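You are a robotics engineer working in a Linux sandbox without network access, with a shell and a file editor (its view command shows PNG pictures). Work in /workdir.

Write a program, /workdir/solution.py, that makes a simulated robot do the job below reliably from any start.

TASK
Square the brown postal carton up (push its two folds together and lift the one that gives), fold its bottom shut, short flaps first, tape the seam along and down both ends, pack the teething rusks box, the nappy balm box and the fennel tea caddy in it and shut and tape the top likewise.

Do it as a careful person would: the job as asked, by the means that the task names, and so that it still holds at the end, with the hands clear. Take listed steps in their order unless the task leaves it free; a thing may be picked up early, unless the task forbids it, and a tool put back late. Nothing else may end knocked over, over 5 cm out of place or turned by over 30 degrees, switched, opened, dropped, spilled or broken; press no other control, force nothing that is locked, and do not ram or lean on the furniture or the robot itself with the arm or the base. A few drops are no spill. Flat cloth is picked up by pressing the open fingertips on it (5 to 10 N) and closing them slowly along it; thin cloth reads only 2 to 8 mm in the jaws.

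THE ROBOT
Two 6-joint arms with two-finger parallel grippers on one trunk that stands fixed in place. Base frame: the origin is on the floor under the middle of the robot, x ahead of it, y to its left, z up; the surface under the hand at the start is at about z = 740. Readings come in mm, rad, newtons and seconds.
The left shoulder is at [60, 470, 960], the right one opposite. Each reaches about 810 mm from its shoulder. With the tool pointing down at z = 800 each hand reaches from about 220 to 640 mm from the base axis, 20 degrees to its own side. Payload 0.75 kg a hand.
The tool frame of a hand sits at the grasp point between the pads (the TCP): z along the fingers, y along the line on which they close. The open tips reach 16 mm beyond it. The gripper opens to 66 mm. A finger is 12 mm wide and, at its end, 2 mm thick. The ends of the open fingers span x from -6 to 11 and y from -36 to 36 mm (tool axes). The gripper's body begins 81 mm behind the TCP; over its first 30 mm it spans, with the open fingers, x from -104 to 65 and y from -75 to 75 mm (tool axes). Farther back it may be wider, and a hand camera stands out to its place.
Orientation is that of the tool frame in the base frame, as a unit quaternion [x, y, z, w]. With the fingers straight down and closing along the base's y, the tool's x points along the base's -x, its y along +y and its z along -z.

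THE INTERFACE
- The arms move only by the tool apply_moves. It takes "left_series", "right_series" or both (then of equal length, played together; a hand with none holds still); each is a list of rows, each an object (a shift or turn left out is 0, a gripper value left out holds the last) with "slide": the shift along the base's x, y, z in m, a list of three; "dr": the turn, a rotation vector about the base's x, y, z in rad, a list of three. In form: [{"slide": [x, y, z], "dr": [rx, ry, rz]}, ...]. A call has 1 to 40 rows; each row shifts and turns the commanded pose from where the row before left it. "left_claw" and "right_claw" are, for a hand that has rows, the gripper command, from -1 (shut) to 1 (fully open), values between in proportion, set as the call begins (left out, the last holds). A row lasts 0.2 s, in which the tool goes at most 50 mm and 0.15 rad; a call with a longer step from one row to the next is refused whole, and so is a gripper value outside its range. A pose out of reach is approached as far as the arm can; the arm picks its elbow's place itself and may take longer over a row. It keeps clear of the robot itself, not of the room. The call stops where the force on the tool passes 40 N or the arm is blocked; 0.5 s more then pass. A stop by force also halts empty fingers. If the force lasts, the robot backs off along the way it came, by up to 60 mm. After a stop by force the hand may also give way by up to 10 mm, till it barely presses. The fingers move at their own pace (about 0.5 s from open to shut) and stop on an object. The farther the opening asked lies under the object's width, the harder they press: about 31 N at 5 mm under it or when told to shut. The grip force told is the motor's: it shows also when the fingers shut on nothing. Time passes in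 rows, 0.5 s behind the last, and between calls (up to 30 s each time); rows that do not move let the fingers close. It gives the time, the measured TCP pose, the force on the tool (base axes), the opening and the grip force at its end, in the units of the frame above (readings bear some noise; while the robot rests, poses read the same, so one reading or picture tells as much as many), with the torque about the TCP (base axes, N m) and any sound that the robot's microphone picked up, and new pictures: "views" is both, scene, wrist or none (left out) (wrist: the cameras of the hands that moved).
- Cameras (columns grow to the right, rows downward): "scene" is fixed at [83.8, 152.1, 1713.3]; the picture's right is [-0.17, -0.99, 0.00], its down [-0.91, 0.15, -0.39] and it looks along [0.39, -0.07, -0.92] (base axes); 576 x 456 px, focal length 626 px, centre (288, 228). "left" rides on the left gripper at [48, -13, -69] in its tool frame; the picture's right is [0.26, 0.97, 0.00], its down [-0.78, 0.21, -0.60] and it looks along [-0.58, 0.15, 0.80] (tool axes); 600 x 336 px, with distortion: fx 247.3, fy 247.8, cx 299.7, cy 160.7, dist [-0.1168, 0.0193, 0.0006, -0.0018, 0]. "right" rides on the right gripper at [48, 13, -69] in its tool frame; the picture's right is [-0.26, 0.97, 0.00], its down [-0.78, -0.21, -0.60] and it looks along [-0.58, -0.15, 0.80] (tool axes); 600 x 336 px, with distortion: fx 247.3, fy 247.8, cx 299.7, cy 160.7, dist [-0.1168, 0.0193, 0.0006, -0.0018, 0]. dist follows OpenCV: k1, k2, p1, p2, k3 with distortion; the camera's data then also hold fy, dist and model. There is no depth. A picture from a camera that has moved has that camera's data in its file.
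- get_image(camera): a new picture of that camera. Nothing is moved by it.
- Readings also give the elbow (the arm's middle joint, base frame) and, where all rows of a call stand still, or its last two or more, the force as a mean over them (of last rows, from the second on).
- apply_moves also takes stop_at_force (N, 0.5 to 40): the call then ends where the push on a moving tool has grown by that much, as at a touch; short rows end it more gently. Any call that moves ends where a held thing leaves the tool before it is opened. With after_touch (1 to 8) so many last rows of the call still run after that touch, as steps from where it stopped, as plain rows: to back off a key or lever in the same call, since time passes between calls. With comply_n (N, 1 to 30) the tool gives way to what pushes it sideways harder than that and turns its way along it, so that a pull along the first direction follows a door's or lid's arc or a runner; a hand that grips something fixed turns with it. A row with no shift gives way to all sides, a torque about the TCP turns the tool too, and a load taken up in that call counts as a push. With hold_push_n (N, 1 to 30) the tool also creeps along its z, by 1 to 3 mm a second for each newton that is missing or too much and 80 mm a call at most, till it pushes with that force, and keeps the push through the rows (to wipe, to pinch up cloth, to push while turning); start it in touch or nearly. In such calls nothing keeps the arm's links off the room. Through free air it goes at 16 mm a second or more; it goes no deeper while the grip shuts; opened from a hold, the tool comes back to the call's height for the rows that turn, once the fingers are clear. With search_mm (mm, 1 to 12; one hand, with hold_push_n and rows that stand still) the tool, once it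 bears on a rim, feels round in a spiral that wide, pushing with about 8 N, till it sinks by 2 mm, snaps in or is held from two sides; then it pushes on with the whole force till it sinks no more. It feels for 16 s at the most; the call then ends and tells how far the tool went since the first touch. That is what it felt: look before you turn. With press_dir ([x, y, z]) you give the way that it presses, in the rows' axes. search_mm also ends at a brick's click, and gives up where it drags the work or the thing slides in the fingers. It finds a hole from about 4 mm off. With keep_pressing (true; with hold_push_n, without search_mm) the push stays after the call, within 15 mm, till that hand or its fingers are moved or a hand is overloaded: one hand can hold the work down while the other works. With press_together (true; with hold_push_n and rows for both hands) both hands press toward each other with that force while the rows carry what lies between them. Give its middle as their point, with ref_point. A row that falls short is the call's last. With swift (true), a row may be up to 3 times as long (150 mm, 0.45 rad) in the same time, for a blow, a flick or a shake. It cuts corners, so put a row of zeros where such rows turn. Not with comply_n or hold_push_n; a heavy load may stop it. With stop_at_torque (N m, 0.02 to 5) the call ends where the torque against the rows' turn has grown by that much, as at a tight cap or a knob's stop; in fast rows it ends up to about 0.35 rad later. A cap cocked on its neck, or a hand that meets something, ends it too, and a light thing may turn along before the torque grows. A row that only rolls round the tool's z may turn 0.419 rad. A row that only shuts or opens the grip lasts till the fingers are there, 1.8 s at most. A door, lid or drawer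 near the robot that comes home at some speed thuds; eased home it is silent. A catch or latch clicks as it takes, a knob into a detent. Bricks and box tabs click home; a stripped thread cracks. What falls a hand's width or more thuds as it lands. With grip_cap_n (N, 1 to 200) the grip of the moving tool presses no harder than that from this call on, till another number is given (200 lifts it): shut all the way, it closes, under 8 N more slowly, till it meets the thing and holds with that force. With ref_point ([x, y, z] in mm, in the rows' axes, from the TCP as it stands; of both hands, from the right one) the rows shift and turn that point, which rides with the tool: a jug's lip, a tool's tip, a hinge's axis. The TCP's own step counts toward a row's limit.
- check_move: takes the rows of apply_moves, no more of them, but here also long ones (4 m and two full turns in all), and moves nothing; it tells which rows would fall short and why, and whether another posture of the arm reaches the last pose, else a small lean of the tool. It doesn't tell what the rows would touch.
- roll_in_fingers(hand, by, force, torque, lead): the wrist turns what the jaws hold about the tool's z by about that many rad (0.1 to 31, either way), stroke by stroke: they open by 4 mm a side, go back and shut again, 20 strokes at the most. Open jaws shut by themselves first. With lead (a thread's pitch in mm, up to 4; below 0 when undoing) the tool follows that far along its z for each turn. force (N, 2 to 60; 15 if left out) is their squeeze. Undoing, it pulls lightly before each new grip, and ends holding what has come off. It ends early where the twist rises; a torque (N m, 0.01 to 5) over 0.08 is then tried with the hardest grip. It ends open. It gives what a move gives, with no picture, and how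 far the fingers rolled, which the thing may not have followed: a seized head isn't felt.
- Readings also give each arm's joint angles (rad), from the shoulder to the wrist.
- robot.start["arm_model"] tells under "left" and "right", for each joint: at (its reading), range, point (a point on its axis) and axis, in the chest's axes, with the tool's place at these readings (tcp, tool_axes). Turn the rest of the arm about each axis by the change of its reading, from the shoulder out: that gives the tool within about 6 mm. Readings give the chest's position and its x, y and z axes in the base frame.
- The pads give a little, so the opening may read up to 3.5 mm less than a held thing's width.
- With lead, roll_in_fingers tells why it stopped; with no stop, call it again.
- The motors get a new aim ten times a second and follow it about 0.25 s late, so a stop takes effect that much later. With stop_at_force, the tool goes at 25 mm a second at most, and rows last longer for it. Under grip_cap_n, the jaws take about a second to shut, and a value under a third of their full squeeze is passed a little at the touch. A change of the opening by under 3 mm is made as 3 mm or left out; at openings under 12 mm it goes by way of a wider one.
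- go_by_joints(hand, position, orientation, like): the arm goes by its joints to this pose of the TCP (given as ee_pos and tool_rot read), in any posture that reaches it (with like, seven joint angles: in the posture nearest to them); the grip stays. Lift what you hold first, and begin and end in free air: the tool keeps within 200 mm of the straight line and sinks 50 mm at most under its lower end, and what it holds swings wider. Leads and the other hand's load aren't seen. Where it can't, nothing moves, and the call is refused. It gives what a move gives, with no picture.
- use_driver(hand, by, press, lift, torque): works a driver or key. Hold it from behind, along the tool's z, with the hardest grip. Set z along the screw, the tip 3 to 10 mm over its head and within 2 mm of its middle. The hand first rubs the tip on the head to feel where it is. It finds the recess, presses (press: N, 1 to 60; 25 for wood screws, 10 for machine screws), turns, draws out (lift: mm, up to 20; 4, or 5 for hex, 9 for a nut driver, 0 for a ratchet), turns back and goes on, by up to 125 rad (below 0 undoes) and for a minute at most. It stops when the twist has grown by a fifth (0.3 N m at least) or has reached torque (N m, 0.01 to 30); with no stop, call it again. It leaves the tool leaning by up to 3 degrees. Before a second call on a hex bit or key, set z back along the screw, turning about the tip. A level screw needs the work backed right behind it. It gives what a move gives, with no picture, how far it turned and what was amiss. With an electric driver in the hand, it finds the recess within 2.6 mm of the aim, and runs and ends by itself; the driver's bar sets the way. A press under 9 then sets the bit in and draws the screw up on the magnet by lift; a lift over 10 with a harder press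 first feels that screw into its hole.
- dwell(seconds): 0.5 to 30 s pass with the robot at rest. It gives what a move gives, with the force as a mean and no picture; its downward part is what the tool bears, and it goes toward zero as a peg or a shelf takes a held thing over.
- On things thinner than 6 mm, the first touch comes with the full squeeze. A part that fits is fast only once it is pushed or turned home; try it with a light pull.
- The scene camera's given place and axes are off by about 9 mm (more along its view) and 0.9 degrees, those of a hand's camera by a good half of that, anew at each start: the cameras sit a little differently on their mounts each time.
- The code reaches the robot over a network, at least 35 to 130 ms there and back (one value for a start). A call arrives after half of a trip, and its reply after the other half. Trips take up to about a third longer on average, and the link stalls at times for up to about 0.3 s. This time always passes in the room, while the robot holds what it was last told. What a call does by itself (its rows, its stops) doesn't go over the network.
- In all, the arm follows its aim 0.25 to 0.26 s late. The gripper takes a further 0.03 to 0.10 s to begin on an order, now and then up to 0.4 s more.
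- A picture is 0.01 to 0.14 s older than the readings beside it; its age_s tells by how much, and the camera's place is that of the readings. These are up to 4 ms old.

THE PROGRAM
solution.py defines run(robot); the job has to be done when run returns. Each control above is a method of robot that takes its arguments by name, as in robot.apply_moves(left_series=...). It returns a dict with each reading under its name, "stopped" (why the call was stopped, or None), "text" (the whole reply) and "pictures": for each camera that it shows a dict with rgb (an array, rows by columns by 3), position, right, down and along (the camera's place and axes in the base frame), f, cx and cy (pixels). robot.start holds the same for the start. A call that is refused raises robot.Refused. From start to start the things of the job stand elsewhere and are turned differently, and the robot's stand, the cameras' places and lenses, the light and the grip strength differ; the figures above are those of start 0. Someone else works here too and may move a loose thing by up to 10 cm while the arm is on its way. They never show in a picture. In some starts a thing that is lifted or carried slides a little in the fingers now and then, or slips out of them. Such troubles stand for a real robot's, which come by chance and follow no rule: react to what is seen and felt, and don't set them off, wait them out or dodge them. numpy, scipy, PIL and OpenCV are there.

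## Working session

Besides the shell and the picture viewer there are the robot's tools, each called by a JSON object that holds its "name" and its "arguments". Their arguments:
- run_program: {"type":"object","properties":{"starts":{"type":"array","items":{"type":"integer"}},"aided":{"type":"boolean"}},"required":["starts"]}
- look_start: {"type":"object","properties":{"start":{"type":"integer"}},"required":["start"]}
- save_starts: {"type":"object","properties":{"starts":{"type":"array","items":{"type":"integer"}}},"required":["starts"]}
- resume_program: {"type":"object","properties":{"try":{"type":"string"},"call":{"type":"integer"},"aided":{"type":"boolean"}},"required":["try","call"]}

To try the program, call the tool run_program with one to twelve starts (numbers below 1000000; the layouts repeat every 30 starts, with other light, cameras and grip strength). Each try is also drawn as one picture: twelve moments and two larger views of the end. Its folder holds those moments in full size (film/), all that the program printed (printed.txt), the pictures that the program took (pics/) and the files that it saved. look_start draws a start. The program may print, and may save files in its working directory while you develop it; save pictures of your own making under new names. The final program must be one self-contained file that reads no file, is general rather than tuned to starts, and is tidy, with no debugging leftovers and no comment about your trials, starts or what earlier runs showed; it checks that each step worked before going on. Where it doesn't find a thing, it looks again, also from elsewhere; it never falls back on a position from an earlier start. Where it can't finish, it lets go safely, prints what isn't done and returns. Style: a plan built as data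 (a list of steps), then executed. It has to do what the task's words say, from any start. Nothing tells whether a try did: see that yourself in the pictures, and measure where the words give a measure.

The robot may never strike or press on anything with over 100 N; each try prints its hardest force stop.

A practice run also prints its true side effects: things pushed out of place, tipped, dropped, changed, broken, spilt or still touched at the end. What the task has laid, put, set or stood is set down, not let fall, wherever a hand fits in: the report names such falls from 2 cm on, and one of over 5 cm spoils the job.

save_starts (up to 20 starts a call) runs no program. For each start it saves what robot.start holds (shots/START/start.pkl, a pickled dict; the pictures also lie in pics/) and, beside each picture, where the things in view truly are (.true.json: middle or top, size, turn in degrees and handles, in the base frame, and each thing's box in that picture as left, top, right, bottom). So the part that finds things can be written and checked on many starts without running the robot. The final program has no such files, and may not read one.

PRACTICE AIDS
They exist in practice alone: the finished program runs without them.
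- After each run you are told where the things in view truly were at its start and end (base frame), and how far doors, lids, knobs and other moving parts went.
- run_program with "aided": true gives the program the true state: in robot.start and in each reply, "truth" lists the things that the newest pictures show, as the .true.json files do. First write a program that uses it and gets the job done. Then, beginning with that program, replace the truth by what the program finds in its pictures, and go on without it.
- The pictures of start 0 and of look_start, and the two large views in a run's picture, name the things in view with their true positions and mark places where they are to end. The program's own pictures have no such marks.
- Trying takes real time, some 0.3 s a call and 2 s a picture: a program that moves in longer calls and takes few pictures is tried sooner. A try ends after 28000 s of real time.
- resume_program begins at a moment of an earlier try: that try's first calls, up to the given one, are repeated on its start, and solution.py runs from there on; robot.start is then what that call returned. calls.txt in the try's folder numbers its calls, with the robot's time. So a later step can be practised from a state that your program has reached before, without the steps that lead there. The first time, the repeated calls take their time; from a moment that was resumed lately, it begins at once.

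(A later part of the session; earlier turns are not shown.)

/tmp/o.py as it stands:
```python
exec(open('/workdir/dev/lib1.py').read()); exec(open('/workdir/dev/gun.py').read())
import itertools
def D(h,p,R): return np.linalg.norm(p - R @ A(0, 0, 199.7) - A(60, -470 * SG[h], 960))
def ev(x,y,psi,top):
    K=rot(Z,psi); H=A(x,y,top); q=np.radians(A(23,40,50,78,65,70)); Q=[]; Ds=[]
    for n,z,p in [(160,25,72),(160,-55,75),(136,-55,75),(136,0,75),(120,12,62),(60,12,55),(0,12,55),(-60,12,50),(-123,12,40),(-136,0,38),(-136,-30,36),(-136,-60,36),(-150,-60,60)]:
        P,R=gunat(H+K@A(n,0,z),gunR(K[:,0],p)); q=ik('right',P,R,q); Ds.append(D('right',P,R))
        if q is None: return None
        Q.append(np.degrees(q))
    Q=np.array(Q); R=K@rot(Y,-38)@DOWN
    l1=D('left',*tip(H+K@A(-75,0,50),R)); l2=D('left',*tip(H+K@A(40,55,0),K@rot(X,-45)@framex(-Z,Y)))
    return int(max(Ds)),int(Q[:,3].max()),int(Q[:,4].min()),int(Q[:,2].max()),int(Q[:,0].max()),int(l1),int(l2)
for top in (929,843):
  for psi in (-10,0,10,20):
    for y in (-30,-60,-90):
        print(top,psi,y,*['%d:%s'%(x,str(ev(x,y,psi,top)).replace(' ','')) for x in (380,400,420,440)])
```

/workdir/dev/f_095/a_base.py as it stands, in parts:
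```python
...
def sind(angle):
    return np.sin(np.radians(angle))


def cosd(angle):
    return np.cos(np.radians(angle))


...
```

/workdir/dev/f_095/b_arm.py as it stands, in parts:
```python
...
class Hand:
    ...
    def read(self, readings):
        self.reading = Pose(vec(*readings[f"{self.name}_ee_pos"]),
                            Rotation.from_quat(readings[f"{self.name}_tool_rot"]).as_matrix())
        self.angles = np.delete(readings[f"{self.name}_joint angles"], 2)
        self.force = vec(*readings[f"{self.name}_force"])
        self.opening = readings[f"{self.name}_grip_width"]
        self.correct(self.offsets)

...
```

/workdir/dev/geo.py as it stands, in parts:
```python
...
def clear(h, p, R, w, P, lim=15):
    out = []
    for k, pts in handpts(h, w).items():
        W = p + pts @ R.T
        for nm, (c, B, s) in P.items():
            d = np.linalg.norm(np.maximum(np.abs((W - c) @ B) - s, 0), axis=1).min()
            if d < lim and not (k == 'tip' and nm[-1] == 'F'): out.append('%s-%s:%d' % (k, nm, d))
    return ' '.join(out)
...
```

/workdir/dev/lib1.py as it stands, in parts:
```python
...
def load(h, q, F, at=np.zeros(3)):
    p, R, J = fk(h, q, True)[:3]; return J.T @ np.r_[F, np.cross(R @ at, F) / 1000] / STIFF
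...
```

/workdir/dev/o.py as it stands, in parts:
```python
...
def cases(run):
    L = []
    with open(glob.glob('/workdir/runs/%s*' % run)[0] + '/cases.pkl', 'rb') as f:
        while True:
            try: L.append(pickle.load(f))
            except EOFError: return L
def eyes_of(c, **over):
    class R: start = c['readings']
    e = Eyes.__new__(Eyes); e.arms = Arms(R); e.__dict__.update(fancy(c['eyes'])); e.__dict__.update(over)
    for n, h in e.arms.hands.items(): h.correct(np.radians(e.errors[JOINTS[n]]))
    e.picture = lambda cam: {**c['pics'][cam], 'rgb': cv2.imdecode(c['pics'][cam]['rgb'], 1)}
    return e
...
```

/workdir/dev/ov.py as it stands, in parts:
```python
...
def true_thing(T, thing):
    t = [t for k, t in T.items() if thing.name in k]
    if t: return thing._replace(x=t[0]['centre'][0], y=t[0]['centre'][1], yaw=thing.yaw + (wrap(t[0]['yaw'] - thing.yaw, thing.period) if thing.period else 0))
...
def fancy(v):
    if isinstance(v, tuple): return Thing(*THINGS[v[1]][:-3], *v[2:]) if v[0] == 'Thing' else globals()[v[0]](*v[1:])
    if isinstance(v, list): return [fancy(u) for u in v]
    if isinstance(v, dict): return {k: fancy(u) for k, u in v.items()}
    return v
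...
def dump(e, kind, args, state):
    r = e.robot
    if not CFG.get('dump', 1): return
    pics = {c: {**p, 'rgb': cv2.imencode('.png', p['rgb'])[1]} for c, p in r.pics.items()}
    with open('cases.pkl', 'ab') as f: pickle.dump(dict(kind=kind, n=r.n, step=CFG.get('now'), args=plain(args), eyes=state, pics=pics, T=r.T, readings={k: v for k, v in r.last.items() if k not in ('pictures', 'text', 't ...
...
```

```bash
cd /workdir && cat dev/f/c_see.py
```

```text
# ---------------------------------------------------------------- fitting models to pictures

# Log colour ratios (red to green, green to blue) against the table's, and how far off that hue a pixel may be.
TINTS = {
    "kraft": ((0.17, 0.245), 0.35),
    "red": ((0.75, 0.06), 0.25),
    "orange": ((0.32, 0.47), 0.25),
    "yellow": ((0.14, 0.72), 0.2),
    "green": ((-0.21, 0.33), 0.35),
    "blue": ((-0.25, -0.27), 0.35),
}


class Solid:
    """A convex body from a polygon at height z0 up to a like one at z1. Its colour is a name or "" for any."""

    def __init__(self, polygon, z0, z1, colour, top=None):
        count = len(polygon)
        low = np.c_[polygon, np.full(count, z0)]
        high = np.c_[polygon if top is None else top, np.full(count, z1)]
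        self.colour = colour
        self.corners = np.r_[low, high].astype(float)
        self.middle = self.corners.mean(0)
        sides = np.cross(np.roll(low, -1, 0) - low, high - low)
        sides = sides / np.linalg.norm(sides, axis=1)[:, None] * np.sign(((low - self.middle) * sides).sum(1))[:, None]
        self.normals = np.r_[sides, [-Z, Z]]
        self.offsets = np.r_[(low * sides).sum(1), -z0, z1]
        i = np.arange(count)
        j = (i + 1) % count
        # An edge is given by its two corners and its two faces.
        self.edges = np.r_[np.c_[i, j, i, 0 * i + count], np.c_[i + count, j + count, i, 0 * i + count + 1],
                           np.c_[j, j + count, i, j]]
        bent = (self.normals[self.edges[:, 2]] * self.normals[self.edges[:, 3]]).sum(1) < 0.5
        self.creased = bent & (np.ptp(self.corners, axis=0).min() > 8) & (colour != "dark")


Part = namedtuple("Part", "origin axes solid")


def rectangle(x, y):
    return [(x[0], y[0]), (x[1], y[0]), (x[1], y[1]), (x[0], y[1])]


def block(x, y, z, colour=""):
    return Solid(rectangle(x, y), *z, colour)


def drum(x, y, radius, z, colour=""):
    return Solid([(x + radius * cosd(a), y + radius * sind(a)) for a in range(0, 360, 12)], *z, colour)


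def bar(x, y, z, radius, colour=""):
    """A block whose edges along x are rounded."""
    solid = Solid([(np.clip(999 * cosd(a), y[0] + radius, y[1] - radius) + radius * cosd(a),
                    np.clip(999 * sind(a), z[0] + radius, z[1] - radius) + radius * sind(a))
                   for a in range(15, 360, 30)], *x, colour)
    solid.corners, solid.normals = np.roll(solid.corners, 1, 1), np.roll(solid.normals, 1, 1)
    solid.middle = solid.corners.mean(0)
    return solid


def place(solids, origin, axes):
    return [Part(origin, axes, solid) for solid in solids]


def cast(parts, eye, rays):
    """For each ray from the eye: the distance to the first part, that part's index (-1: none) and its normal there."""
    reach = np.full(len(rays), np.inf)
    which = np.full(len(rays), -1)
    normal = np.zeros((len(rays), 3))
    for k, (origin, axes, solid) in enumerate(parts):
        normals = solid.normals @ axes.T
        slope = rays @ normals.T
        t = (solid.offsets - normals @ (eye - origin)) / np.where(np.abs(slope) < 1e-9, 1e-9, slope)
        enter = np.where(slope < 0, t, -np.inf)
        first = enter.max(1)
        hit = (first < np.where(slope >= 0, t, np.inf).min(1)) & (first > 0) & (first < reach)
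        reach[hit], which[hit], normal[hit] = first[hit], k, normals[enter.argmax(1)[hit]]
    return reach, which, normal


class View:
    """An undistorted picture with its camera. A camera's error is six numbers: a turn about `pivot` and a shift.
    `blind` lists the parts that hide something."""

    def __init__(self, picture, white=None):
        self.K = vec([picture["f"], 0, picture["cx"]], [0, picture.get("fy", picture["f"]), picture["cy"]], [0, 0, 1])
        self.rgb = np.ascontiguousarray(picture["rgb"])
        if picture.get("dist") is not None:
            self.rgb = cv2.undistort(self.rgb, self.K, vec(*picture["dist"]))
        self.size = vec(*self.rgb.shape[1::-1])
        self.eye = self.pivot = vec(*picture["position"])
        self.axes = Rotation.from_matrix(np.c_[picture["right"], picture["down"], picture["along"]]).as_matrix()
        self.blind = []
        self.maps = {}
        logs = np.log(cv2.GaussianBlur(self.rgb.astype(np.float32), (0, 0), 0.7) + 6)
        self.light, self.warm, self.sunny = logs.mean(2), logs[..., 0] - logs[..., 1], logs[..., 1] - logs[..., 2]
        self.white = self.table_tint() if white is None else white
        self.warm -= self.white[0]
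        self.sunny -= self.white[1]

    def table_tint(self):
        """The commonest tint among the brighter parts of the table top."""
        pixels = self.project(vec(*[(x, y, TABLE) for x in range(220, 640, 8) for y in range(-560, 500, 8)]))
        pixels = pixels[self.inside(pixels)]
        light = self.read(self.light, pixels)
        tints = np.c_[self.read(self.warm, pixels), self.read(self.sunny, pixels)][light >= np.median(light)]
        seed = tints[np.argsort(tints.sum(1))[len(tints) // 5]]
        for _ in range(4):
            seed = np.median(tints[np.linalg.norm(tints - seed, axis=1) < 0.08], axis=0)
        return seed

    def camera(self, error=None):
        if error is None:
            return self.eye, self.axes
        turn = from_rotvec(np.radians(error[:3]))
        return self.pivot + turn @ (self.eye - self.pivot) + error[3:], turn @ self.axes

    def correct(self, error):
        self.eye, self.axes = self.camera(error)

    def into(self, frame, pivot):
        self.eye, self.axes, _ = within(frame, Pose(self.eye, self.axes))
        self.pivot = pivot

    def project(self, points, error=None):
        eye, axes = self.camera(error)
        seen = (points - eye) @ axes @ self.K.T
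        return seen[..., :2] / np.maximum(seen[..., 2:], 1e-3)

    def rays(self, pixels, error=None):
        rays = np.c_[pixels, np.ones(len(pixels))] @ np.linalg.inv(self.K).T @ self.camera(error)[1].T
        return rays / np.linalg.norm(rays, axis=1)[:, None]

    def inside(self, pixels):
        return ((pixels > 3) & (pixels < self.size - 4)).all(-1)

    @staticmethod
    def read(image, pixels):
        grid = pixels.astype(np.float32).reshape(-1, pixels.shape[-2], 2)
        values = cv2.remap(image, grid[..., 0], grid[..., 1], cv2.INTER_LINEAR, borderMode=cv2.BORDER_REPLICATE)
        return values.reshape(pixels.shape[:-1])

    def likeness(self, colour):
        """How much each pixel looks like that colour, from 0 to 1."""
        if colour == "dark":
            return -1.5 * self.light
        if colour not in self.maps:
            (a, b), wide = TINTS[colour]
            along = (self.warm * a + self.sunny * b) / (a * a + b * b)
            aside = np.abs(self.warm * b - self.sunny * a) / (a * a + b * b)
            like = ramp(along, 0, 1) * ramp(aside, 2 * wide, wide) * (ramp(along, 2.8, 2) if colour == "kraft" else 1)
            self.maps[colour] = like.astype(np.float32)
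        return self.maps[colour]


def corners_of(parts):
    return np.concatenate([origin + solid.corners @ axes.T for origin, axes, solid in parts])


Outline = namedtuple("Outline", "ends share normal colour")


def points_on(parts, ends, share):
    corners = corners_of(parts)
    return corners[ends[:, 0]] + (corners[ends[:, 1]] - corners[ends[:, 0]]) * share[:, None]


def outline(view, parts, error, spacing):
    """Points on the visible edges: the edge's corners, how far along it, the outward normal in the picture, and the
    colour that ends there ("" where only the shading changes)."""
    eye = view.camera(error)[0]
    edges, first = [], 0
    for k, (origin, axes, solid) in enumerate(parts):
        facing = solid.normals @ (axes.T @ (eye - origin)) > solid.offsets
        one, other = facing[solid.edges[:, 2]], facing[solid.edges[:, 3]]
        rows = np.c_[solid.edges[:, :2] + first, np.full(len(one), k), one != other]
        edges.append(rows[(one != other) | (one & other & solid.creased)])
        first += len(solid.corners)
    edges = np.concatenate(edges)
    a, b = corners_of(parts)[edges[:, :2].T]
    sight = eye - (a + b) / 2
    length = np.linalg.norm(np.cross(b - a, sight), axis=1) / (sight ** 2).sum(1) * view.K[0, 0]
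    counts = np.minimum(60, length / spacing + 0.6).astype(int)
    share = np.concatenate([(np.arange(count) + 0.5) / max(count, 1) for count in counts])
    edges = np.repeat(edges, counts, axis=0)
    ends, index, rim = edges[:, :2], edges[:, 2], edges[:, 3] > 0

    points = points_on(parts, ends, share)
    pixels = view.project(points, error)
    along = view.project(points_on(parts, ends, share + 0.01), error) - pixels
    normal = np.c_[along[:, 1], -along[:, 0]] / (np.linalg.norm(along, axis=1)[:, None] + 1e-9)
    middles = np.array([origin + axes @ solid.middle for origin, axes, solid in parts])
    inward = view.project(points + 0.02 * (middles[index] - points), error) - pixels
    normal *= np.where((inward * normal).sum(1) > 0, -1, 1)[:, None]

    everything = parts + view.blind
    depth = np.linalg.norm(points - eye, axis=1)
    visible = view.inside(pixels) & (cast(everything, eye, (points - eye) / depth[:, None])[0] > depth - 1)
    beside = np.clip(5 * view.K[0, 0] / depth, 2, 5)[:, None] * normal
    behind, which, far_normal = cast(everything, eye, view.rays(pixels + beside, error))
    near_normal = cast(parts, eye, view.rays(pixels - beside, error))[2]
    colours = np.array([part.solid.colour for part in everything] + ["none"])
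    differs = colours[which] != colours[index]
    shaded = (np.abs(behind - depth) > 25) | ((far_normal * near_normal).sum(1) < 0.8)
    keep = visible & (which < len(parts)) & (differs | shaded)
    return Outline(ends[keep], share[keep], normal[keep], np.where(rim & differs, colours[index], "")[keep])


def steps_near(view, pixels, normal, colours, reach):
    """The four clearest steps in the picture along each normal: how many pixels away, and how clear (0 to 1)."""
    offsets = np.arange(-reach - 2, reach + 2.1, 0.5)
    tangent = np.c_[-normal[:, 1], normal[:, 0]]

    def fall(image, k):
        line = pixels[k, None] + offsets[:, None] * normal[k, None]
        profile = sum(view.read(image, line + aside * tangent[k, None]) for aside in (-2, 0, 2)) / 3
        return profile[:, :-4] - profile[:, 4:]

    steep = np.zeros((len(pixels), len(offsets) - 4))
    for colour in set(colours):
        k = colours == colour
        if colour:
            steep[k] = fall(view.likeness(colour), k) / 0.25
        else:
            steep[k] = np.sqrt(sum(fall(image, k) ** 2 for image in (view.light, view.warm, view.sunny))) / 0.09
    before, here, after = steep[:, :-2], steep[:, 1:-1], steep[:, 2:]
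    peaks = np.where((here > before) & (here >= after) & (here > 0.2), here, 0)
    best = np.argsort(-peaks, 1)[:, :4]
    before, here, after, peaks = (np.take_along_axis(v, best, 1) for v in (before, here, after, peaks))
    between = 0.25 * np.clip((before - after) / np.minimum(before - 2 * here + after, -1e-6), -1, 1)
    return offsets[3:-3][best] + between, peaks ** 2 / (1 + peaks ** 2)


Fit = namedtuple("Fit", "x cov found score")


def fit(views, model, guess, cov, start=None):
    """Moves a model's parameters, known with this covariance, until its edges lie on those in the pictures.

    model(x) gives the parts, and `views` maps the place in x of each camera's error to its view. The result has the
    parameters, their covariance, the share of the outline that was found in each view, and a score to compare by."""
    variances, directions = np.linalg.eigh(cov)
    root = (directions * np.sqrt(np.abs(variances)))[:, variances > 1e-8]
    strayed = np.linalg.pinv(root) @ ((guess if start is None else start) - guess)
    random, count = np.random.default_rng(0), len(strayed)
    for farthest, tries, spacing in ((45, 120, 8), (10, 10, 5), (4, 1, 5))[0 if start is None else 1:]:
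        x = guess + root @ strayed
        parts, nudged = model(x), [(near, model(near)) for near in x + 0.05 * root.T]
        rows = []
        for k, view in views.items():
            ends, share, normal, colours = outline(view, parts, x[k:k + 6], spacing)
            if len(ends):
                pixels = view.project(points_on(parts, ends, share), x[k:k + 6])
                shifted = vec(*[view.project(points_on(other, ends, share), near[k:k + 6]) for near, other in nudged])
                slopes = ((shifted - pixels) * normal).sum(2).T / 0.05
                reach = np.clip(2.5 * np.sqrt((slopes ** 2).sum(1).mean()), 4, farthest)
                rows.append((slopes, *steps_near(view, pixels, normal, colours, reach), np.full(len(ends), reach),
                             (colours != "") | (colours == "").all(), np.full(len(ends), k)))
        if not rows:
            return Fit(guess, cov, np.zeros(len(views)), 0.0)
        slopes, steps, clear, reach, rim, source = map(np.concatenate, zip(*rows))
        weight = np.where(rim, 1, 0.5) / 6
        products = (slopes[:, :, None] * slopes[:, None]).reshape(len(slopes), -1)
        moves = random.normal(size=(tries, count))
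        moves *= np.minimum(1, 0.6 * reach.max() / np.sqrt(((moves @ slopes.T) ** 2).mean(1) + 1e-9))[:, None]
        moves[0] = 0
        for width in np.geomspace(max(1.5, reach.max() / 4), 1.2, 12):
            miss = steps - (moves @ slopes.T)[..., None]
            pull = clear * np.exp(-0.5 * (miss / width) ** 2)
            support = pull.sum(2)
            pull *= (weight / (support + 0.2) / width ** 2)[..., None]
            curvature = (pull.sum(2) @ products).reshape(tries, count, -1) + np.eye(count)
            moves += np.linalg.solve(curvature, ((pull * miss).sum(2) @ slopes - strayed - moves)[..., None])[..., 0]
        scores = np.log1p(support / 0.2) @ weight - 0.5 * ((strayed + moves) ** 2).sum(1)
        best = np.argmax(scores)
        strayed = strayed + moves[best]
    found = vec(*[((support[best] > 0.15) & rim)[source == k].sum() / max(1, rim[source == k].sum()) for k in views])
    score = scores[best] - 0.8 * weight.sum()
    return Fit(guess + root @ strayed, root @ np.linalg.inv(curvature[best]) @ root.T, found, score)


def search(view, thing, colour, reach, turns):
    """The thing, shifted by up to `reach` and turned by one of `turns` to where its colour fits the picture best."""
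    corners = corners_of([part for part in thing.parts() if part.solid.colour == colour])
    middle = vec(thing.x, thing.y, corners[:, 2].mean())
    radius = 1.3 * np.linalg.norm(corners - middle, axis=1).max()
    step = radius / 24
    offsets = step * np.arange(-24 - int(reach / step), 25 + int(reach / step))
    plane = middle + np.stack(np.meshgrid(offsets, offsets, [0], indexing="ij"), -1).reshape(-1, 3)
    rays = (plane - view.eye) / np.linalg.norm(plane - view.eye, axis=1)[:, None]
    pixels, shape = view.project(plane), (len(offsets), -1)
    seen = (view.inside(pixels) & (cast(view.blind, view.eye, rays)[1] < 0)).reshape(shape).astype(np.float32)
    like = seen * view.read(view.likeness(colour), pixels.reshape(*shape, 2))
    central = rays[np.abs(plane - middle).max(1) < 24.5 * step]

    def mean(mask):
        total, count = (cv2.matchTemplate(image, mask, cv2.TM_CCORR) for image in (like, seen))
        return total / (count + 0.15 * mask.sum() + 1e-6)

    finds = []
    for turn in turns:
        turned = thing._replace(yaw=thing.yaw + turn)
        parts = turned.parts()
        coloured = vec(*[part.solid.colour == colour for part in parts], False)
        mask = coloured[cast(parts, view.eye, central)[1]].reshape(49, 49).astype(np.float32)
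        score = mean(mask) - mean(cv2.dilate(mask, np.ones((7, 7))) - mask)
        shift = offsets[24 + np.array(np.unravel_index(score.argmax(), score.shape))]
        finds.append((score.max(), turned._replace(x=thing.x + shift[0], y=thing.y + shift[1])))
    return max(finds, key=lambda find: find[0])[1]
```

```bash
cd /workdir && cat dev/o.py; cat dev/ov.py; ls -t dev | head -20; ls runs | tail -30
```

```text
# offline replay of recorded looks
import glob, sys, os
CFG = dict(truth='', dump=0)
for f in sorted(glob.glob('/workdir/dev/f/*.py')) + ['/workdir/dev/ov.py']: exec(compile(open(f).read(), f, 'exec'))
Eyes.carton, Eyes.thing, Hand.aims, Eyes.colour_at = _carton, _thing, _aims, _col
if _held: Eyes.held_gun = _held
def cases(run):
    L = []
    with open(glob.glob('/workdir/runs/%s*' % run)[0] + '/cases.pkl', 'rb') as f:
        while True:
            try: L.append(pickle.load(f))
            except EOFError: return L
def eyes_of(c, **over):
    class R: start = c['readings']
    e = Eyes.__new__(Eyes); e.arms = Arms(R); e.__dict__.update(fancy(c['eyes'])); e.__dict__.update(over)
    for n, h in e.arms.hands.items(): h.correct(np.radians(e.errors[JOINTS[n]]))
    e.picture = lambda cam: {**c['pics'][cam], 'rgb': cv2.imdecode(c['pics'][cam]['rgb'], 1)}
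    return e
def draw(view, parts, err=None, sc=1., crop=None, text='', more=None):
    im = cv2.resize(view.rgb[..., ::-1], None, fx=sc, fy=sc, interpolation=cv2.INTER_CUBIC if sc > 1 else cv2.INTER_AREA); px = np.zeros((0, 2))
    for P, colr in ((more, (0, 0, 255)), (parts, None)):
        if not P: continue
        ends, share, n, col = outline(view, P, err, 3)
        px = (view.project(points_on(P, ends, share), err) + .5) * sc - .5
        for p, e in zip(px, col): cv2.circle(im, tuple(np.round(p * 16).astype(int).tolist()), 8, colr or ((0, 255, 0) if e else (255, 255, 0)), -1, cv2.LINE_AA, 4)
    if crop:
        c = np.clip((px.max(0) + px.min(0)) / 2 if len(px) else 0 * view.size, vec(*crop) / 2, vec(*im.shape[1::-1]) - vec(*crop) / 2).astype(int); im = im[c[1] - crop[1] // 2:c[1] + crop[1] // 2, c[0] - crop[0] // 2:c[0] + crop[0] // 2].copy()
    cv2.putText(im, str(text), (3, 12), 0, .45, (0, 255, 255), 1); return im
def sheet(ims, cols, name='a'):
    H = max(i.shape[0] for i in ims); W = max(i.shape[1] for i in ims); S = np.zeros((H * ((len(ims) + cols - 1) // cols), W * cols, 3), np.uint8)
    for k, i in enumerate(ims): S[k // cols * H:k // cols * H + i.shape[0], k % cols * W:k % cols * W + i.shape[1]] = i
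    cv2.imwrite('/workdir/pics/%s.png' % name, S)

# ================================================================ DEV OVERLAY
import pickle, os, time, traceback
np.set_printoptions(precision=1, suppress=True, linewidth=200)
def log(*a):
    with open('log.txt', 'a') as f: f.write(' '.join(' '.join(str(x) for x in a).split()).replace('[ ', '[') + '\n')
def I(v): return np.round(v).astype(int)
class Rec:
    def __init__(s, robot):
        s.r = robot; s.start = s.last = robot.start; s.Refused = robot.Refused; s.n = CFG.get('call', 0); s.T = {}; s.pics = {}
    def __getattr__(s, name):
        def call(**kw):
            r = getattr(s.r, name)(**kw); s.n += 1
            if name == 'get_image':
                s.pics.update(r['pictures']); s.T.update({t['name'].replace('brown postal carton', 'c'): t for t in r.get('truth', [])})
            else:
                s.last = r; s.T = {}; s.pics = {}
                if r['stopped']: log(s.n, 'STOP', r['stopped'][:90])
                if r.get('heard') and 'rip' not in r['heard']: log(s.n, 'HEARD', r['heard'])
            return r
        return call
def true_carton(T, like):
    P, Q, D, E = [], [], [], []; th = np.nan; fl = np.full(8, np.nan)
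    for k, sg in (('c left wall', 0), ('c right wall', 0), ('c back wall', 1)):
        if k in T: th = 180 - T[k]['now'] if sg else T[k]['now']
    if np.isnan(th): th = 2 if like.opening < 6 else 88
    d = vec(cosd(th), 0, sind(th)); mid = dict(front=-86.75 * d, back=86.75 * d, left=-121.75 * X, right=121.75 * X); ax = dict(front=-X, back=X, left=d, right=-d)
    if th < 12 and 'c' in T: return Carton('lying', *T['c']['centre'][:2], T['c']['yaw'], th)
    for k, t in T.items():
        w = k.split()
        if k == 'c': P.append(mid['front']); Q.append(t['centre'])
        elif w[0] == 'c' and w[-1] == 'wall': P.append(mid[w[1]]); Q.append(t['centre'])
        elif w[0] == 'c' and w[-1] == 'flap':
            e = 1 if w[2] == 'top' else -1; fl[list(mid).index(w[1]) + 2 + 2 * e] = t['now']
            P.append(mid[w[1]] + e * Y * (47 if w[1] in ('left', 'right') else 50.5)); Q.append(t['pivot']); D.append(-e * ax[w[1]] * 60); E.append(vec(*t['axis']) * 60)
    if len(P) < 2 or not D: return None
    P, Q = np.array(P), np.array(Q); R = Rotation.align_vectors(np.r_[Q - Q.mean(0), E], np.r_[P - P.mean(0), D])[0].as_matrix(); G = Q.mean(0) - R @ P.mean(0)
    k = np.argmax(np.abs(R[2]))
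    if k == 2:
        if 'c' in T: return Carton('lying', *T['c']['centre'][:2], T['c']['yaw'], th)
        return Carton('lying', *(G - 86.75 * R @ d)[:2], heading(R[:, 0]), th)
    if k == 0: st = 'on end'; up = R[:, 1]; n = R[:, 0] * np.sign(R[2, 0]); yaw = heading(-up)
    else:
        st = 'upright' if R[2, 1] > 0 else 'inverted'; up = R[:, 1] * np.sign(R[2, 1]); n = R[:, 0] * np.sign(R[:, 0] @ rot(Z, like.yaw)[:, 0]); yaw = heading(n)
    f = fl[4:] if up @ R[:, 1] > 0 else fl[:4]
    return Carton(st, G[0], G[1], yaw, th if up @ R[:, 1] > 0 else 180 - th, *(f[:2] if np.cross(n, up) @ R[:, 2] > 0 else f[1::-1]), *(f[2:] if n @ R[:, 0] > 0 else f[:1:-1]))
def true_thing(T, thing):
    t = [t for k, t in T.items() if thing.name in k]
    if t: return thing._replace(x=t[0]['centre'][0], y=t[0]['centre'][1], yaw=thing.yaw + (wrap(t[0]['yaw'] - thing.yaw, thing.period) if thing.period else 0))
def true_gun(T, pose):
    g = T.get('red tape gun'); Rk = pose.axes @ GUN_GRIP.axes.T
    if not g: return None
    c = vec(*g['centre']); d = vec(*g['handles'][0]) - c; z = unit(Rk[:, 2] * vec(1, 1, 0) + 1e-6 * X) * sind(g['tilt']) + Z * cosd(g['tilt'])
    return Pose(c, Rotation.align_vectors([d, z * 60], [vec(-93.7, -17.5, 0), Z * 60])[0].as_matrix())
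THINGS = {t.name: t for t in (RUSKS, BALM, CADDY, GUN)}
def plain(v):
    if isinstance(v, Thing): return ('Thing', v.name, *v[-3:])
    if isinstance(v, (Carton, Pose, Load)): return (type(v).__name__, *v)
    if isinstance(v, (list, tuple)): return [plain(u) for u in v]
    if isinstance(v, dict): return {k: plain(u) for k, u in v.items()}
    return v
def fancy(v):
    if isinstance(v, tuple): return Thing(*THINGS[v[1]][:-3], *v[2:]) if v[0] == 'Thing' else globals()[v[0]](*v[1:])
    if isinstance(v, list): return [fancy(u) for u in v]
    if isinstance(v, dict): return {k: fancy(u) for k, u in v.items()}
    return v
def eye_state(e): return plain({k: v for k, v in e.__dict__.items() if k not in ('robot', 'arms', 'finger_views')})
def dump(e, kind, args, state):
    r = e.robot
    if not CFG.get('dump', 1): return
    pics = {c: {**p, 'rgb': cv2.imencode('.png', p['rgb'])[1]} for c, p in r.pics.items()}
    with open('cases.pkl', 'ab') as f: pickle.dump(dict(kind=kind, n=r.n, step=CFG.get('now'), args=plain(args), eyes=state, pics=pics, T=r.T, readings={k: v for k, v in r.last.items() if k not in ('pictures', 'text', 'truth', 'arm_model')}), f)
def fmt(c): return '%s %s' % (c.stance, I(np.nan_to_num(vec(*c[1:]), nan=999))) if c else 'None'
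_carton, _thing, _held = Eyes.carton, Eyes.thing, getattr(Eyes, 'held_gun', None)
def e_carton(e, expected, cameras):
    st = eye_state(e); t0 = time.process_time(); err = None
    try: c = _carton(e, expected, cameras)
    except Trouble as x: c, err = None, x
    t = true_carton(e.robot.T, c or expected[0]); dump(e, 'carton', (expected, list(cameras)), st)
    log(e.robot.n, 'carton', len(cameras) + 1, fmt(t or c), *(('err', np.nan_to_num(vec(*c[1:4]) - vec(*t[1:4])), I(np.nan_to_num(vec(*c[4:]) - vec(*t[4:])))) if c and t else ('' if c else 'UNSEEN',)), '%.1fs' % (time.process_time() - t0))
    if 'c' in CFG['truth'] and t: return Carton(t.stance, *np.where(np.isnan(t[1:]), expected[0][1:], t[1:]))
    if err: raise err
    return c
def e_thing(e, camera, thing, reach):
    st = eye_state(e); c = _thing(e, camera, thing, reach); t = true_thing(e.robot.T, thing); dump(e, 'thing', (camera, thing, reach), st)
    log(e.robot.n, thing.name[:8], I((t or c)[-3:]) if t or c else '', *(('err', vec(*c[-3:]) - vec(*t[-3:])) if c and t else ('' if c else 'UNSEEN',)))
    return t if 't' in CFG['truth'] else c
def e_held(e, *args):
    st = eye_state(e)
    try: r = _held(e, *args)
    finally: dump(e, 'held', args, st)
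    t = true_gun(e.robot.T, e.arms.right.pose); CFG['gun'] = (r[0], t)
    return (t, *r[1:]) if 'g' in CFG['truth'] and t else r
Eyes.carton, Eyes.thing, Eyes.held_gun = e_carton, e_thing, e_held
_col = Eyes.colour_at
def e_col(e, camera, colour, *groups):
    st = eye_state(e); r = _col(e, camera, colour, *groups); dump(e, 'colour', (camera, colour, groups), st)
    if len(r) == 1: log(e.robot.n, 'COLOUR', colour, 'median %.2f' % np.nanmedian(r[0]), (r[0] < .7).sum(), 'of', np.isfinite(r[0]).sum())
    else: log(e.robot.n, 'COLOUR tape', I(np.nan_to_num(100 * (np.minimum(r[1], r[2]) - np.fmin(r[0], r[3])), nan=999)))
    return r
Eyes.colour_at = e_col
_span = Squaring.span
def s_span(s):
    v = _span(s); log(s.arms.robot.n, 'span %.1f' % v); return v
Squaring.span = s_span
_tgo = Taping.go
def t_go(s, *W, **kw):
    r = _tgo(s, *W, **kw); c, t = CFG['gun']; R = s.arms.robot; site = s.site(); loc = lambda g: site.axes.T @ (g.position + g.axes @ ROLLER - site.position); w = W[-1]
    tc = true_carton(R.T, s.job.carton); pit = lambda g: np.degrees(np.arctan2(-g.axes[2, 0], g.axes[:, 0] @ site.axes[:, 0])); est = loc(c)
    if tc and t: site = moved(tc.site(), 5.25 * Z)
    log(R.n, 'T', I(w[:3]), w[3] if len(w) > 3 else '', '>', *((I(loc(t)), 'p%.0f' % pit(t), 'e', I(est - loc(t))) if t else (I(est), 'p%.0f' % pit(c))), 'M%.1f' % R.last['right_ft_torque'][1], 'w%.0f' % s.arms.right.opening, 'D%d' % np.linalg.norm(forward('right', s.arms.right.joints).wrist - shoulder('right')), R.last.get('heard') or '')
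    return r
Taping.go = t_go
LIM = vec([-3.05, 3.05], [-1.81, 1.22], [0.035, 3.1], [-3.05, 3.05], [-1.83, 2.19], [-3.05, 3.05])
_aims = Hand.aims
def h_aims(h, poses):
    q = h.joints
    for p in [h.goal] + poses:
        q1 = inverse(h.name, p, q)
        if (q1 < LIM[:, 0]).any() or (q1 > LIM[:, 1]).any() or np.abs(q1 - q).max() > .6 or q1[2] < .3: log('!! joints', h.name, I(p.position), I(np.degrees(q)), I(np.degrees(q1))); break
        q = q1
    return _aims(h, poses)
Hand.aims = h_aims
_go = Arms.go
def a_go(a, *args, **kw):
    if CFG.get('boom') and a.robot.n >= CFG['boom']: CFG['boom'] = None; CFG['boomed'] = 8; raise Trouble('injected')
    _go(a, *args, **kw)
    if CFG.get('snap') and (CFG.get('boomed', 0) > 0 or 1 < CFG['snap'] <= a.robot.n):
        CFG['boomed'] = CFG.get('boomed', 0) - 1; a.robot.get_image(camera='scene'); log(a.robot.n, 'snap', fmt(true_carton(a.robot.T, Carton('lying', 0, 0, 0))), I(a.left.tip), I(a.right.tip))
    with open('moves.txt', 'a') as f:
        for n, h in a.hands.items():
            if n in kw: f.write(' '.join(('%d %s %s e%s %.1f F%s w%.1f' % (a.robot.n, n[0], I(h.tip), h.pose.position - h.goal.position, np.degrees(np.linalg.norm(to_rotvec(h.pose.axes @ h.goal.axes.T))), I(h.force), h.opening)).split()).replace('[ ', '[') + '\n')
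Arms.go = a_go
_job = Job.__init__
def j_init(job, robot):
    if 'state' not in CFG: return _job(job, robot)
    S = pickle.loads(CFG['state'])
    if 'left_ee_pos' not in robot.start: robot.start = robot.last = {**robot.start, **S['readings']}
    _job(job, robot)
    job.__dict__.update(fancy(S['job'])); job.eyes.__dict__.update(fancy(S['eyes']))
    for n, h in job.arms.hands.items(): h.__dict__.update(fancy(S[n]))
Job.__init__ = j_init
def logged(i, step):
    def action(job, *a):
        r = job.arms.robot; CFG['now'] = step.action.__name__
        S = dict(job=plain({k: v for k, v in job.__dict__.items() if k not in ('arms', 'eyes', 'put_back', 'carried', 'mishaps')}), eyes=eye_state(job.eyes), readings={k: v for k, v in r.last.items() if k not in ('pictures', 'text', 'truth', 'arm_model')}, **{n: plain(h.__dict__) for n, h in job.arms.hands.items()})
        with open('steps.pkl', 'ab') as f: pickle.dump((r.n, i, pickle.dumps(S)), f)
        log('=====', i, step.action.__name__, 'call', r.n, 't%d' % r.last['time_s'])
        if i > CFG.get('until', 99): raise SystemError('until')
        F = CFG.setdefault('faults', next((k[1] for k in CFG.get('fault', []) if np.linalg.norm(np.r_[r.start['left_ee_pos'], r.start['right_ee_pos']] - k[0]) < 3), CFG.get('everywhere', {})))
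        CFG['boom'] = r.n + F.pop(i) if i in F else None
        try: return step.action(job, *a)
        except Trouble as x:
            log('TROUBLE', x); CFG['boom'] = None
            if CFG.get('halt'): raise SystemError('halt')
            raise
    return step._replace(action=action)
PLAN[:] = [logged(i, s) if i >= CFG.get('first', 0) else s._replace(action=lambda *a: None, place=None) for i, s in enumerate(PLAN)]
_run = run
def run(robot):
    try: _run(Rec(robot)); log('===== END')
    except Exception as x: log('FAILED', repr(x), [(f.name, f.lineno) for f in traceback.extract_tb(x.__traceback__)[-4:]])
o.py
f_095
ov.py
moved.py
f_090
B
f_085
solution_085.py
rp.py
slips.py
f_083
ed.py
t10.py
RP
ov_079.py
f_079
t9.py
t8.py
t3.py
t7.py
090_start69
090_start70
090_start71
091_start72
091_start73
091_start74
091_start75
091_start76
091_start77
091_start78
091_start79
091_start87
091_start88
091_start89
091_start90
092_start90
093_start90
094_start90
095_start100
095_start101
095_start102
095_start91
095_start92
095_start93
095_start94
095_start95
095_start96
095_start97
095_start98
095_start99
```

```bash
cd /workdir && cat > /tmp/near.py <<'EOF'
exec(open('/workdir/dev/o.py').read())
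import sys
rng=np.random.default_rng(1)
_fit=fit
last=[]
def fit(*a,**k):
    r=_fit(*a,**k); last.append(r); return r
out=[]
for d in sorted(glob.glob('/workdir/runs/09[015]_*'))[int(sys.argv[1])::2]:
    for c in cases(os.path.basename(d)):
        if c['kind']!='thing': continue
        cam,thing,reach=fancy(c['args'])
        if reach>50: continue
        t=true_thing(c['T'],thing)
        if not t: continue
        for wrong in (0,1):
            g=thing
            if wrong:
                a=rng.uniform(0,360); r=rng.uniform(45,100); g=thing._replace(x=thing.x+r*cosd(a),y=thing.y+r*sind(a))
            last.clear(); e=eyes_of(c); e.thing(cam,g,reach)
            b=max(last,key=lambda f:f.score)
            out.append((thing.name,wrong,np.hypot(b.x[0]-t.x,b.x[1]-t.y),np.hypot(b.x[0]-g.x,b.x[1]-g.y),b.found[0],b.score,d[-12:],c['n']))
pickle.dump(out,open('/tmp/near%s.pkl'%sys.argv[1],'wb'))
EOF
(python3 /tmp/near.py 0 & python3 /tmp/near.py 1; wait) 2>&1 | tail -5
python3 - <<'EOF'
import pickle, numpy as np
o=pickle.load(open('/tmp/near0.pkl','rb'))+pickle.load(open('/tmp/near1.pkl','rb'))
for n in sorted({r[0] for r in o}):
    good=[r for r in o if r[0]==n and r[2]<8 and not r[1]]
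    bad=[r for r in o if r[0]==n and r[2]>=12 and r[3]<25]
    print(n,len(good),len(bad))
    print(' good lowest', [(round(r[4],2),round(r[5],1)) for r in sorted(good,key=lambda r:r[4])[:8]], 'min score', round(min(r[5] for r in good),1))
    print(' bad highest', [(round(r[4],2),round(r[5],1)) for r in sorted(bad,key=lambda r:-r[4])[:8]], 'max score', round(max([r[5] for r in bad] or [0]),1))
EOF
```

```text
fennel tea caddy 52 44
 good lowest [(np.float64(0.43), np.float64(2.9)), (np.float64(0.55), np.float64(4.2)), (np.float64(0.59), np.float64(4.7)), (np.float64(0.6), np.float64(3.6)), (np.float64(0.61), np.float64(3.3)), (np.float64(0.62), np.float64(5.2)), (np.float64(0.65), np.float64(3.8)), (np.float64(0.65), np.float64(4.8))] min score 2.1
 bad highest [(np.float64(0.8), np.float64(3.3)), (np.float64(0.32), np.float64(-4.0)), (np.float64(0.28), np.float64(-4.2)), (np.float64(0.25), np.float64(-6.0)), (np.float64(0.23), np.float64(-3.6)), (np.float64(0.19), np.float64(-3.5)), (np.float64(0.06), np.float64(-3.4)), (np.float64(0.05), np.float64(-5.2))] max score 3.3
nappy balm box 65 27
 good lowest [(np.float64(0.85), np.float64(15.3)), (np.float64(0.88), np.float64(5.7)), (np.float64(0.95), np.float64(5.2)), (np.float64(0.96), np.float64(15.9)), (np.float64(0.97), np.float64(13.2)), (np.float64(0.97), np.float64(15.8)), (np.float64(1.0), np.float64(10.0)), (np.float64(1.0), np.float64(13.5))] min score 5.2
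 bad highest [(np.float64(1.0), np.float64(11.8)), (np.float64(0.85), np.float64(3.6)), (np.float64(0.85), np.float64(4.7)), (np.float64(0.8), np.float64(6.8)), (np.float64(0.76), np.float64(4.1)), (np.float64(0.55), np.float64(0.5)), (np.float64(0.53), np.float64(-0.2)), (np.float64(0.49), np.float64(-1.8))] max score 11.8
tape gun 105 83
 good lowest [(np.float64(0.46), np.float64(-0.1)), (np.float64(0.59), np.float64(4.4)), (np.float64(0.6), np.float64(4.5)), (np.float64(0.6), np.float64(0.0)), (np.float64(0.61), np.float64(4.9)), (np.float64(0.62), np.float64(4.8)), (np.float64(0.62), np.float64(7.1)), (np.float64(0.62), np.float64(5.0))] min score -0.1
 bad highest [(np.float64(0.66), np.float64(5.5)), (np.float64(0.57), np.float64(1.2)), (np.float64(0.56), np.float64(1.4)), (np.float64(0.55), np.float64(-0.8)), (np.float64(0.55), np.float64(2.4)), (np.float64(0.52), np.float64(0.7)), (np.float64(0.5), np.float64(0.0)), (np.float64(0.49), np.float64(-2.0))] max score 5.5
teething rusks box 51 19
 good lowest [(np.float64(0.87), np.float64(10.1)), (np.float64(0.9), np.float64(10.2)), (np.float64(0.92), np.float64(11.6)), (np.float64(0.92), np.float64(11.7)), (np.float64(0.93), np.float64(13.5)), (np.float64(0.93), np.float64(10.6)), (np.float64(0.95), np.float64(10.8)), (np.float64(0.97), np.float64(9.0))] min score 6.6
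 bad highest [(np.float64(1.0), np.float64(10.2)), (np.float64(0.62), np.float64(0.9)), (np.float64(0.37), np.float64(-5.5)), (np.float64(0.33), np.float64(-4.7)), (np.float64(0.32), np.float64(-3.2)), (np.float64(0.14), np.float64(-5.0)), (np.float64(0.04), np.float64(-4.5)), (np.float64(0.02), np.float64(-10.0))] max score 10.2
```

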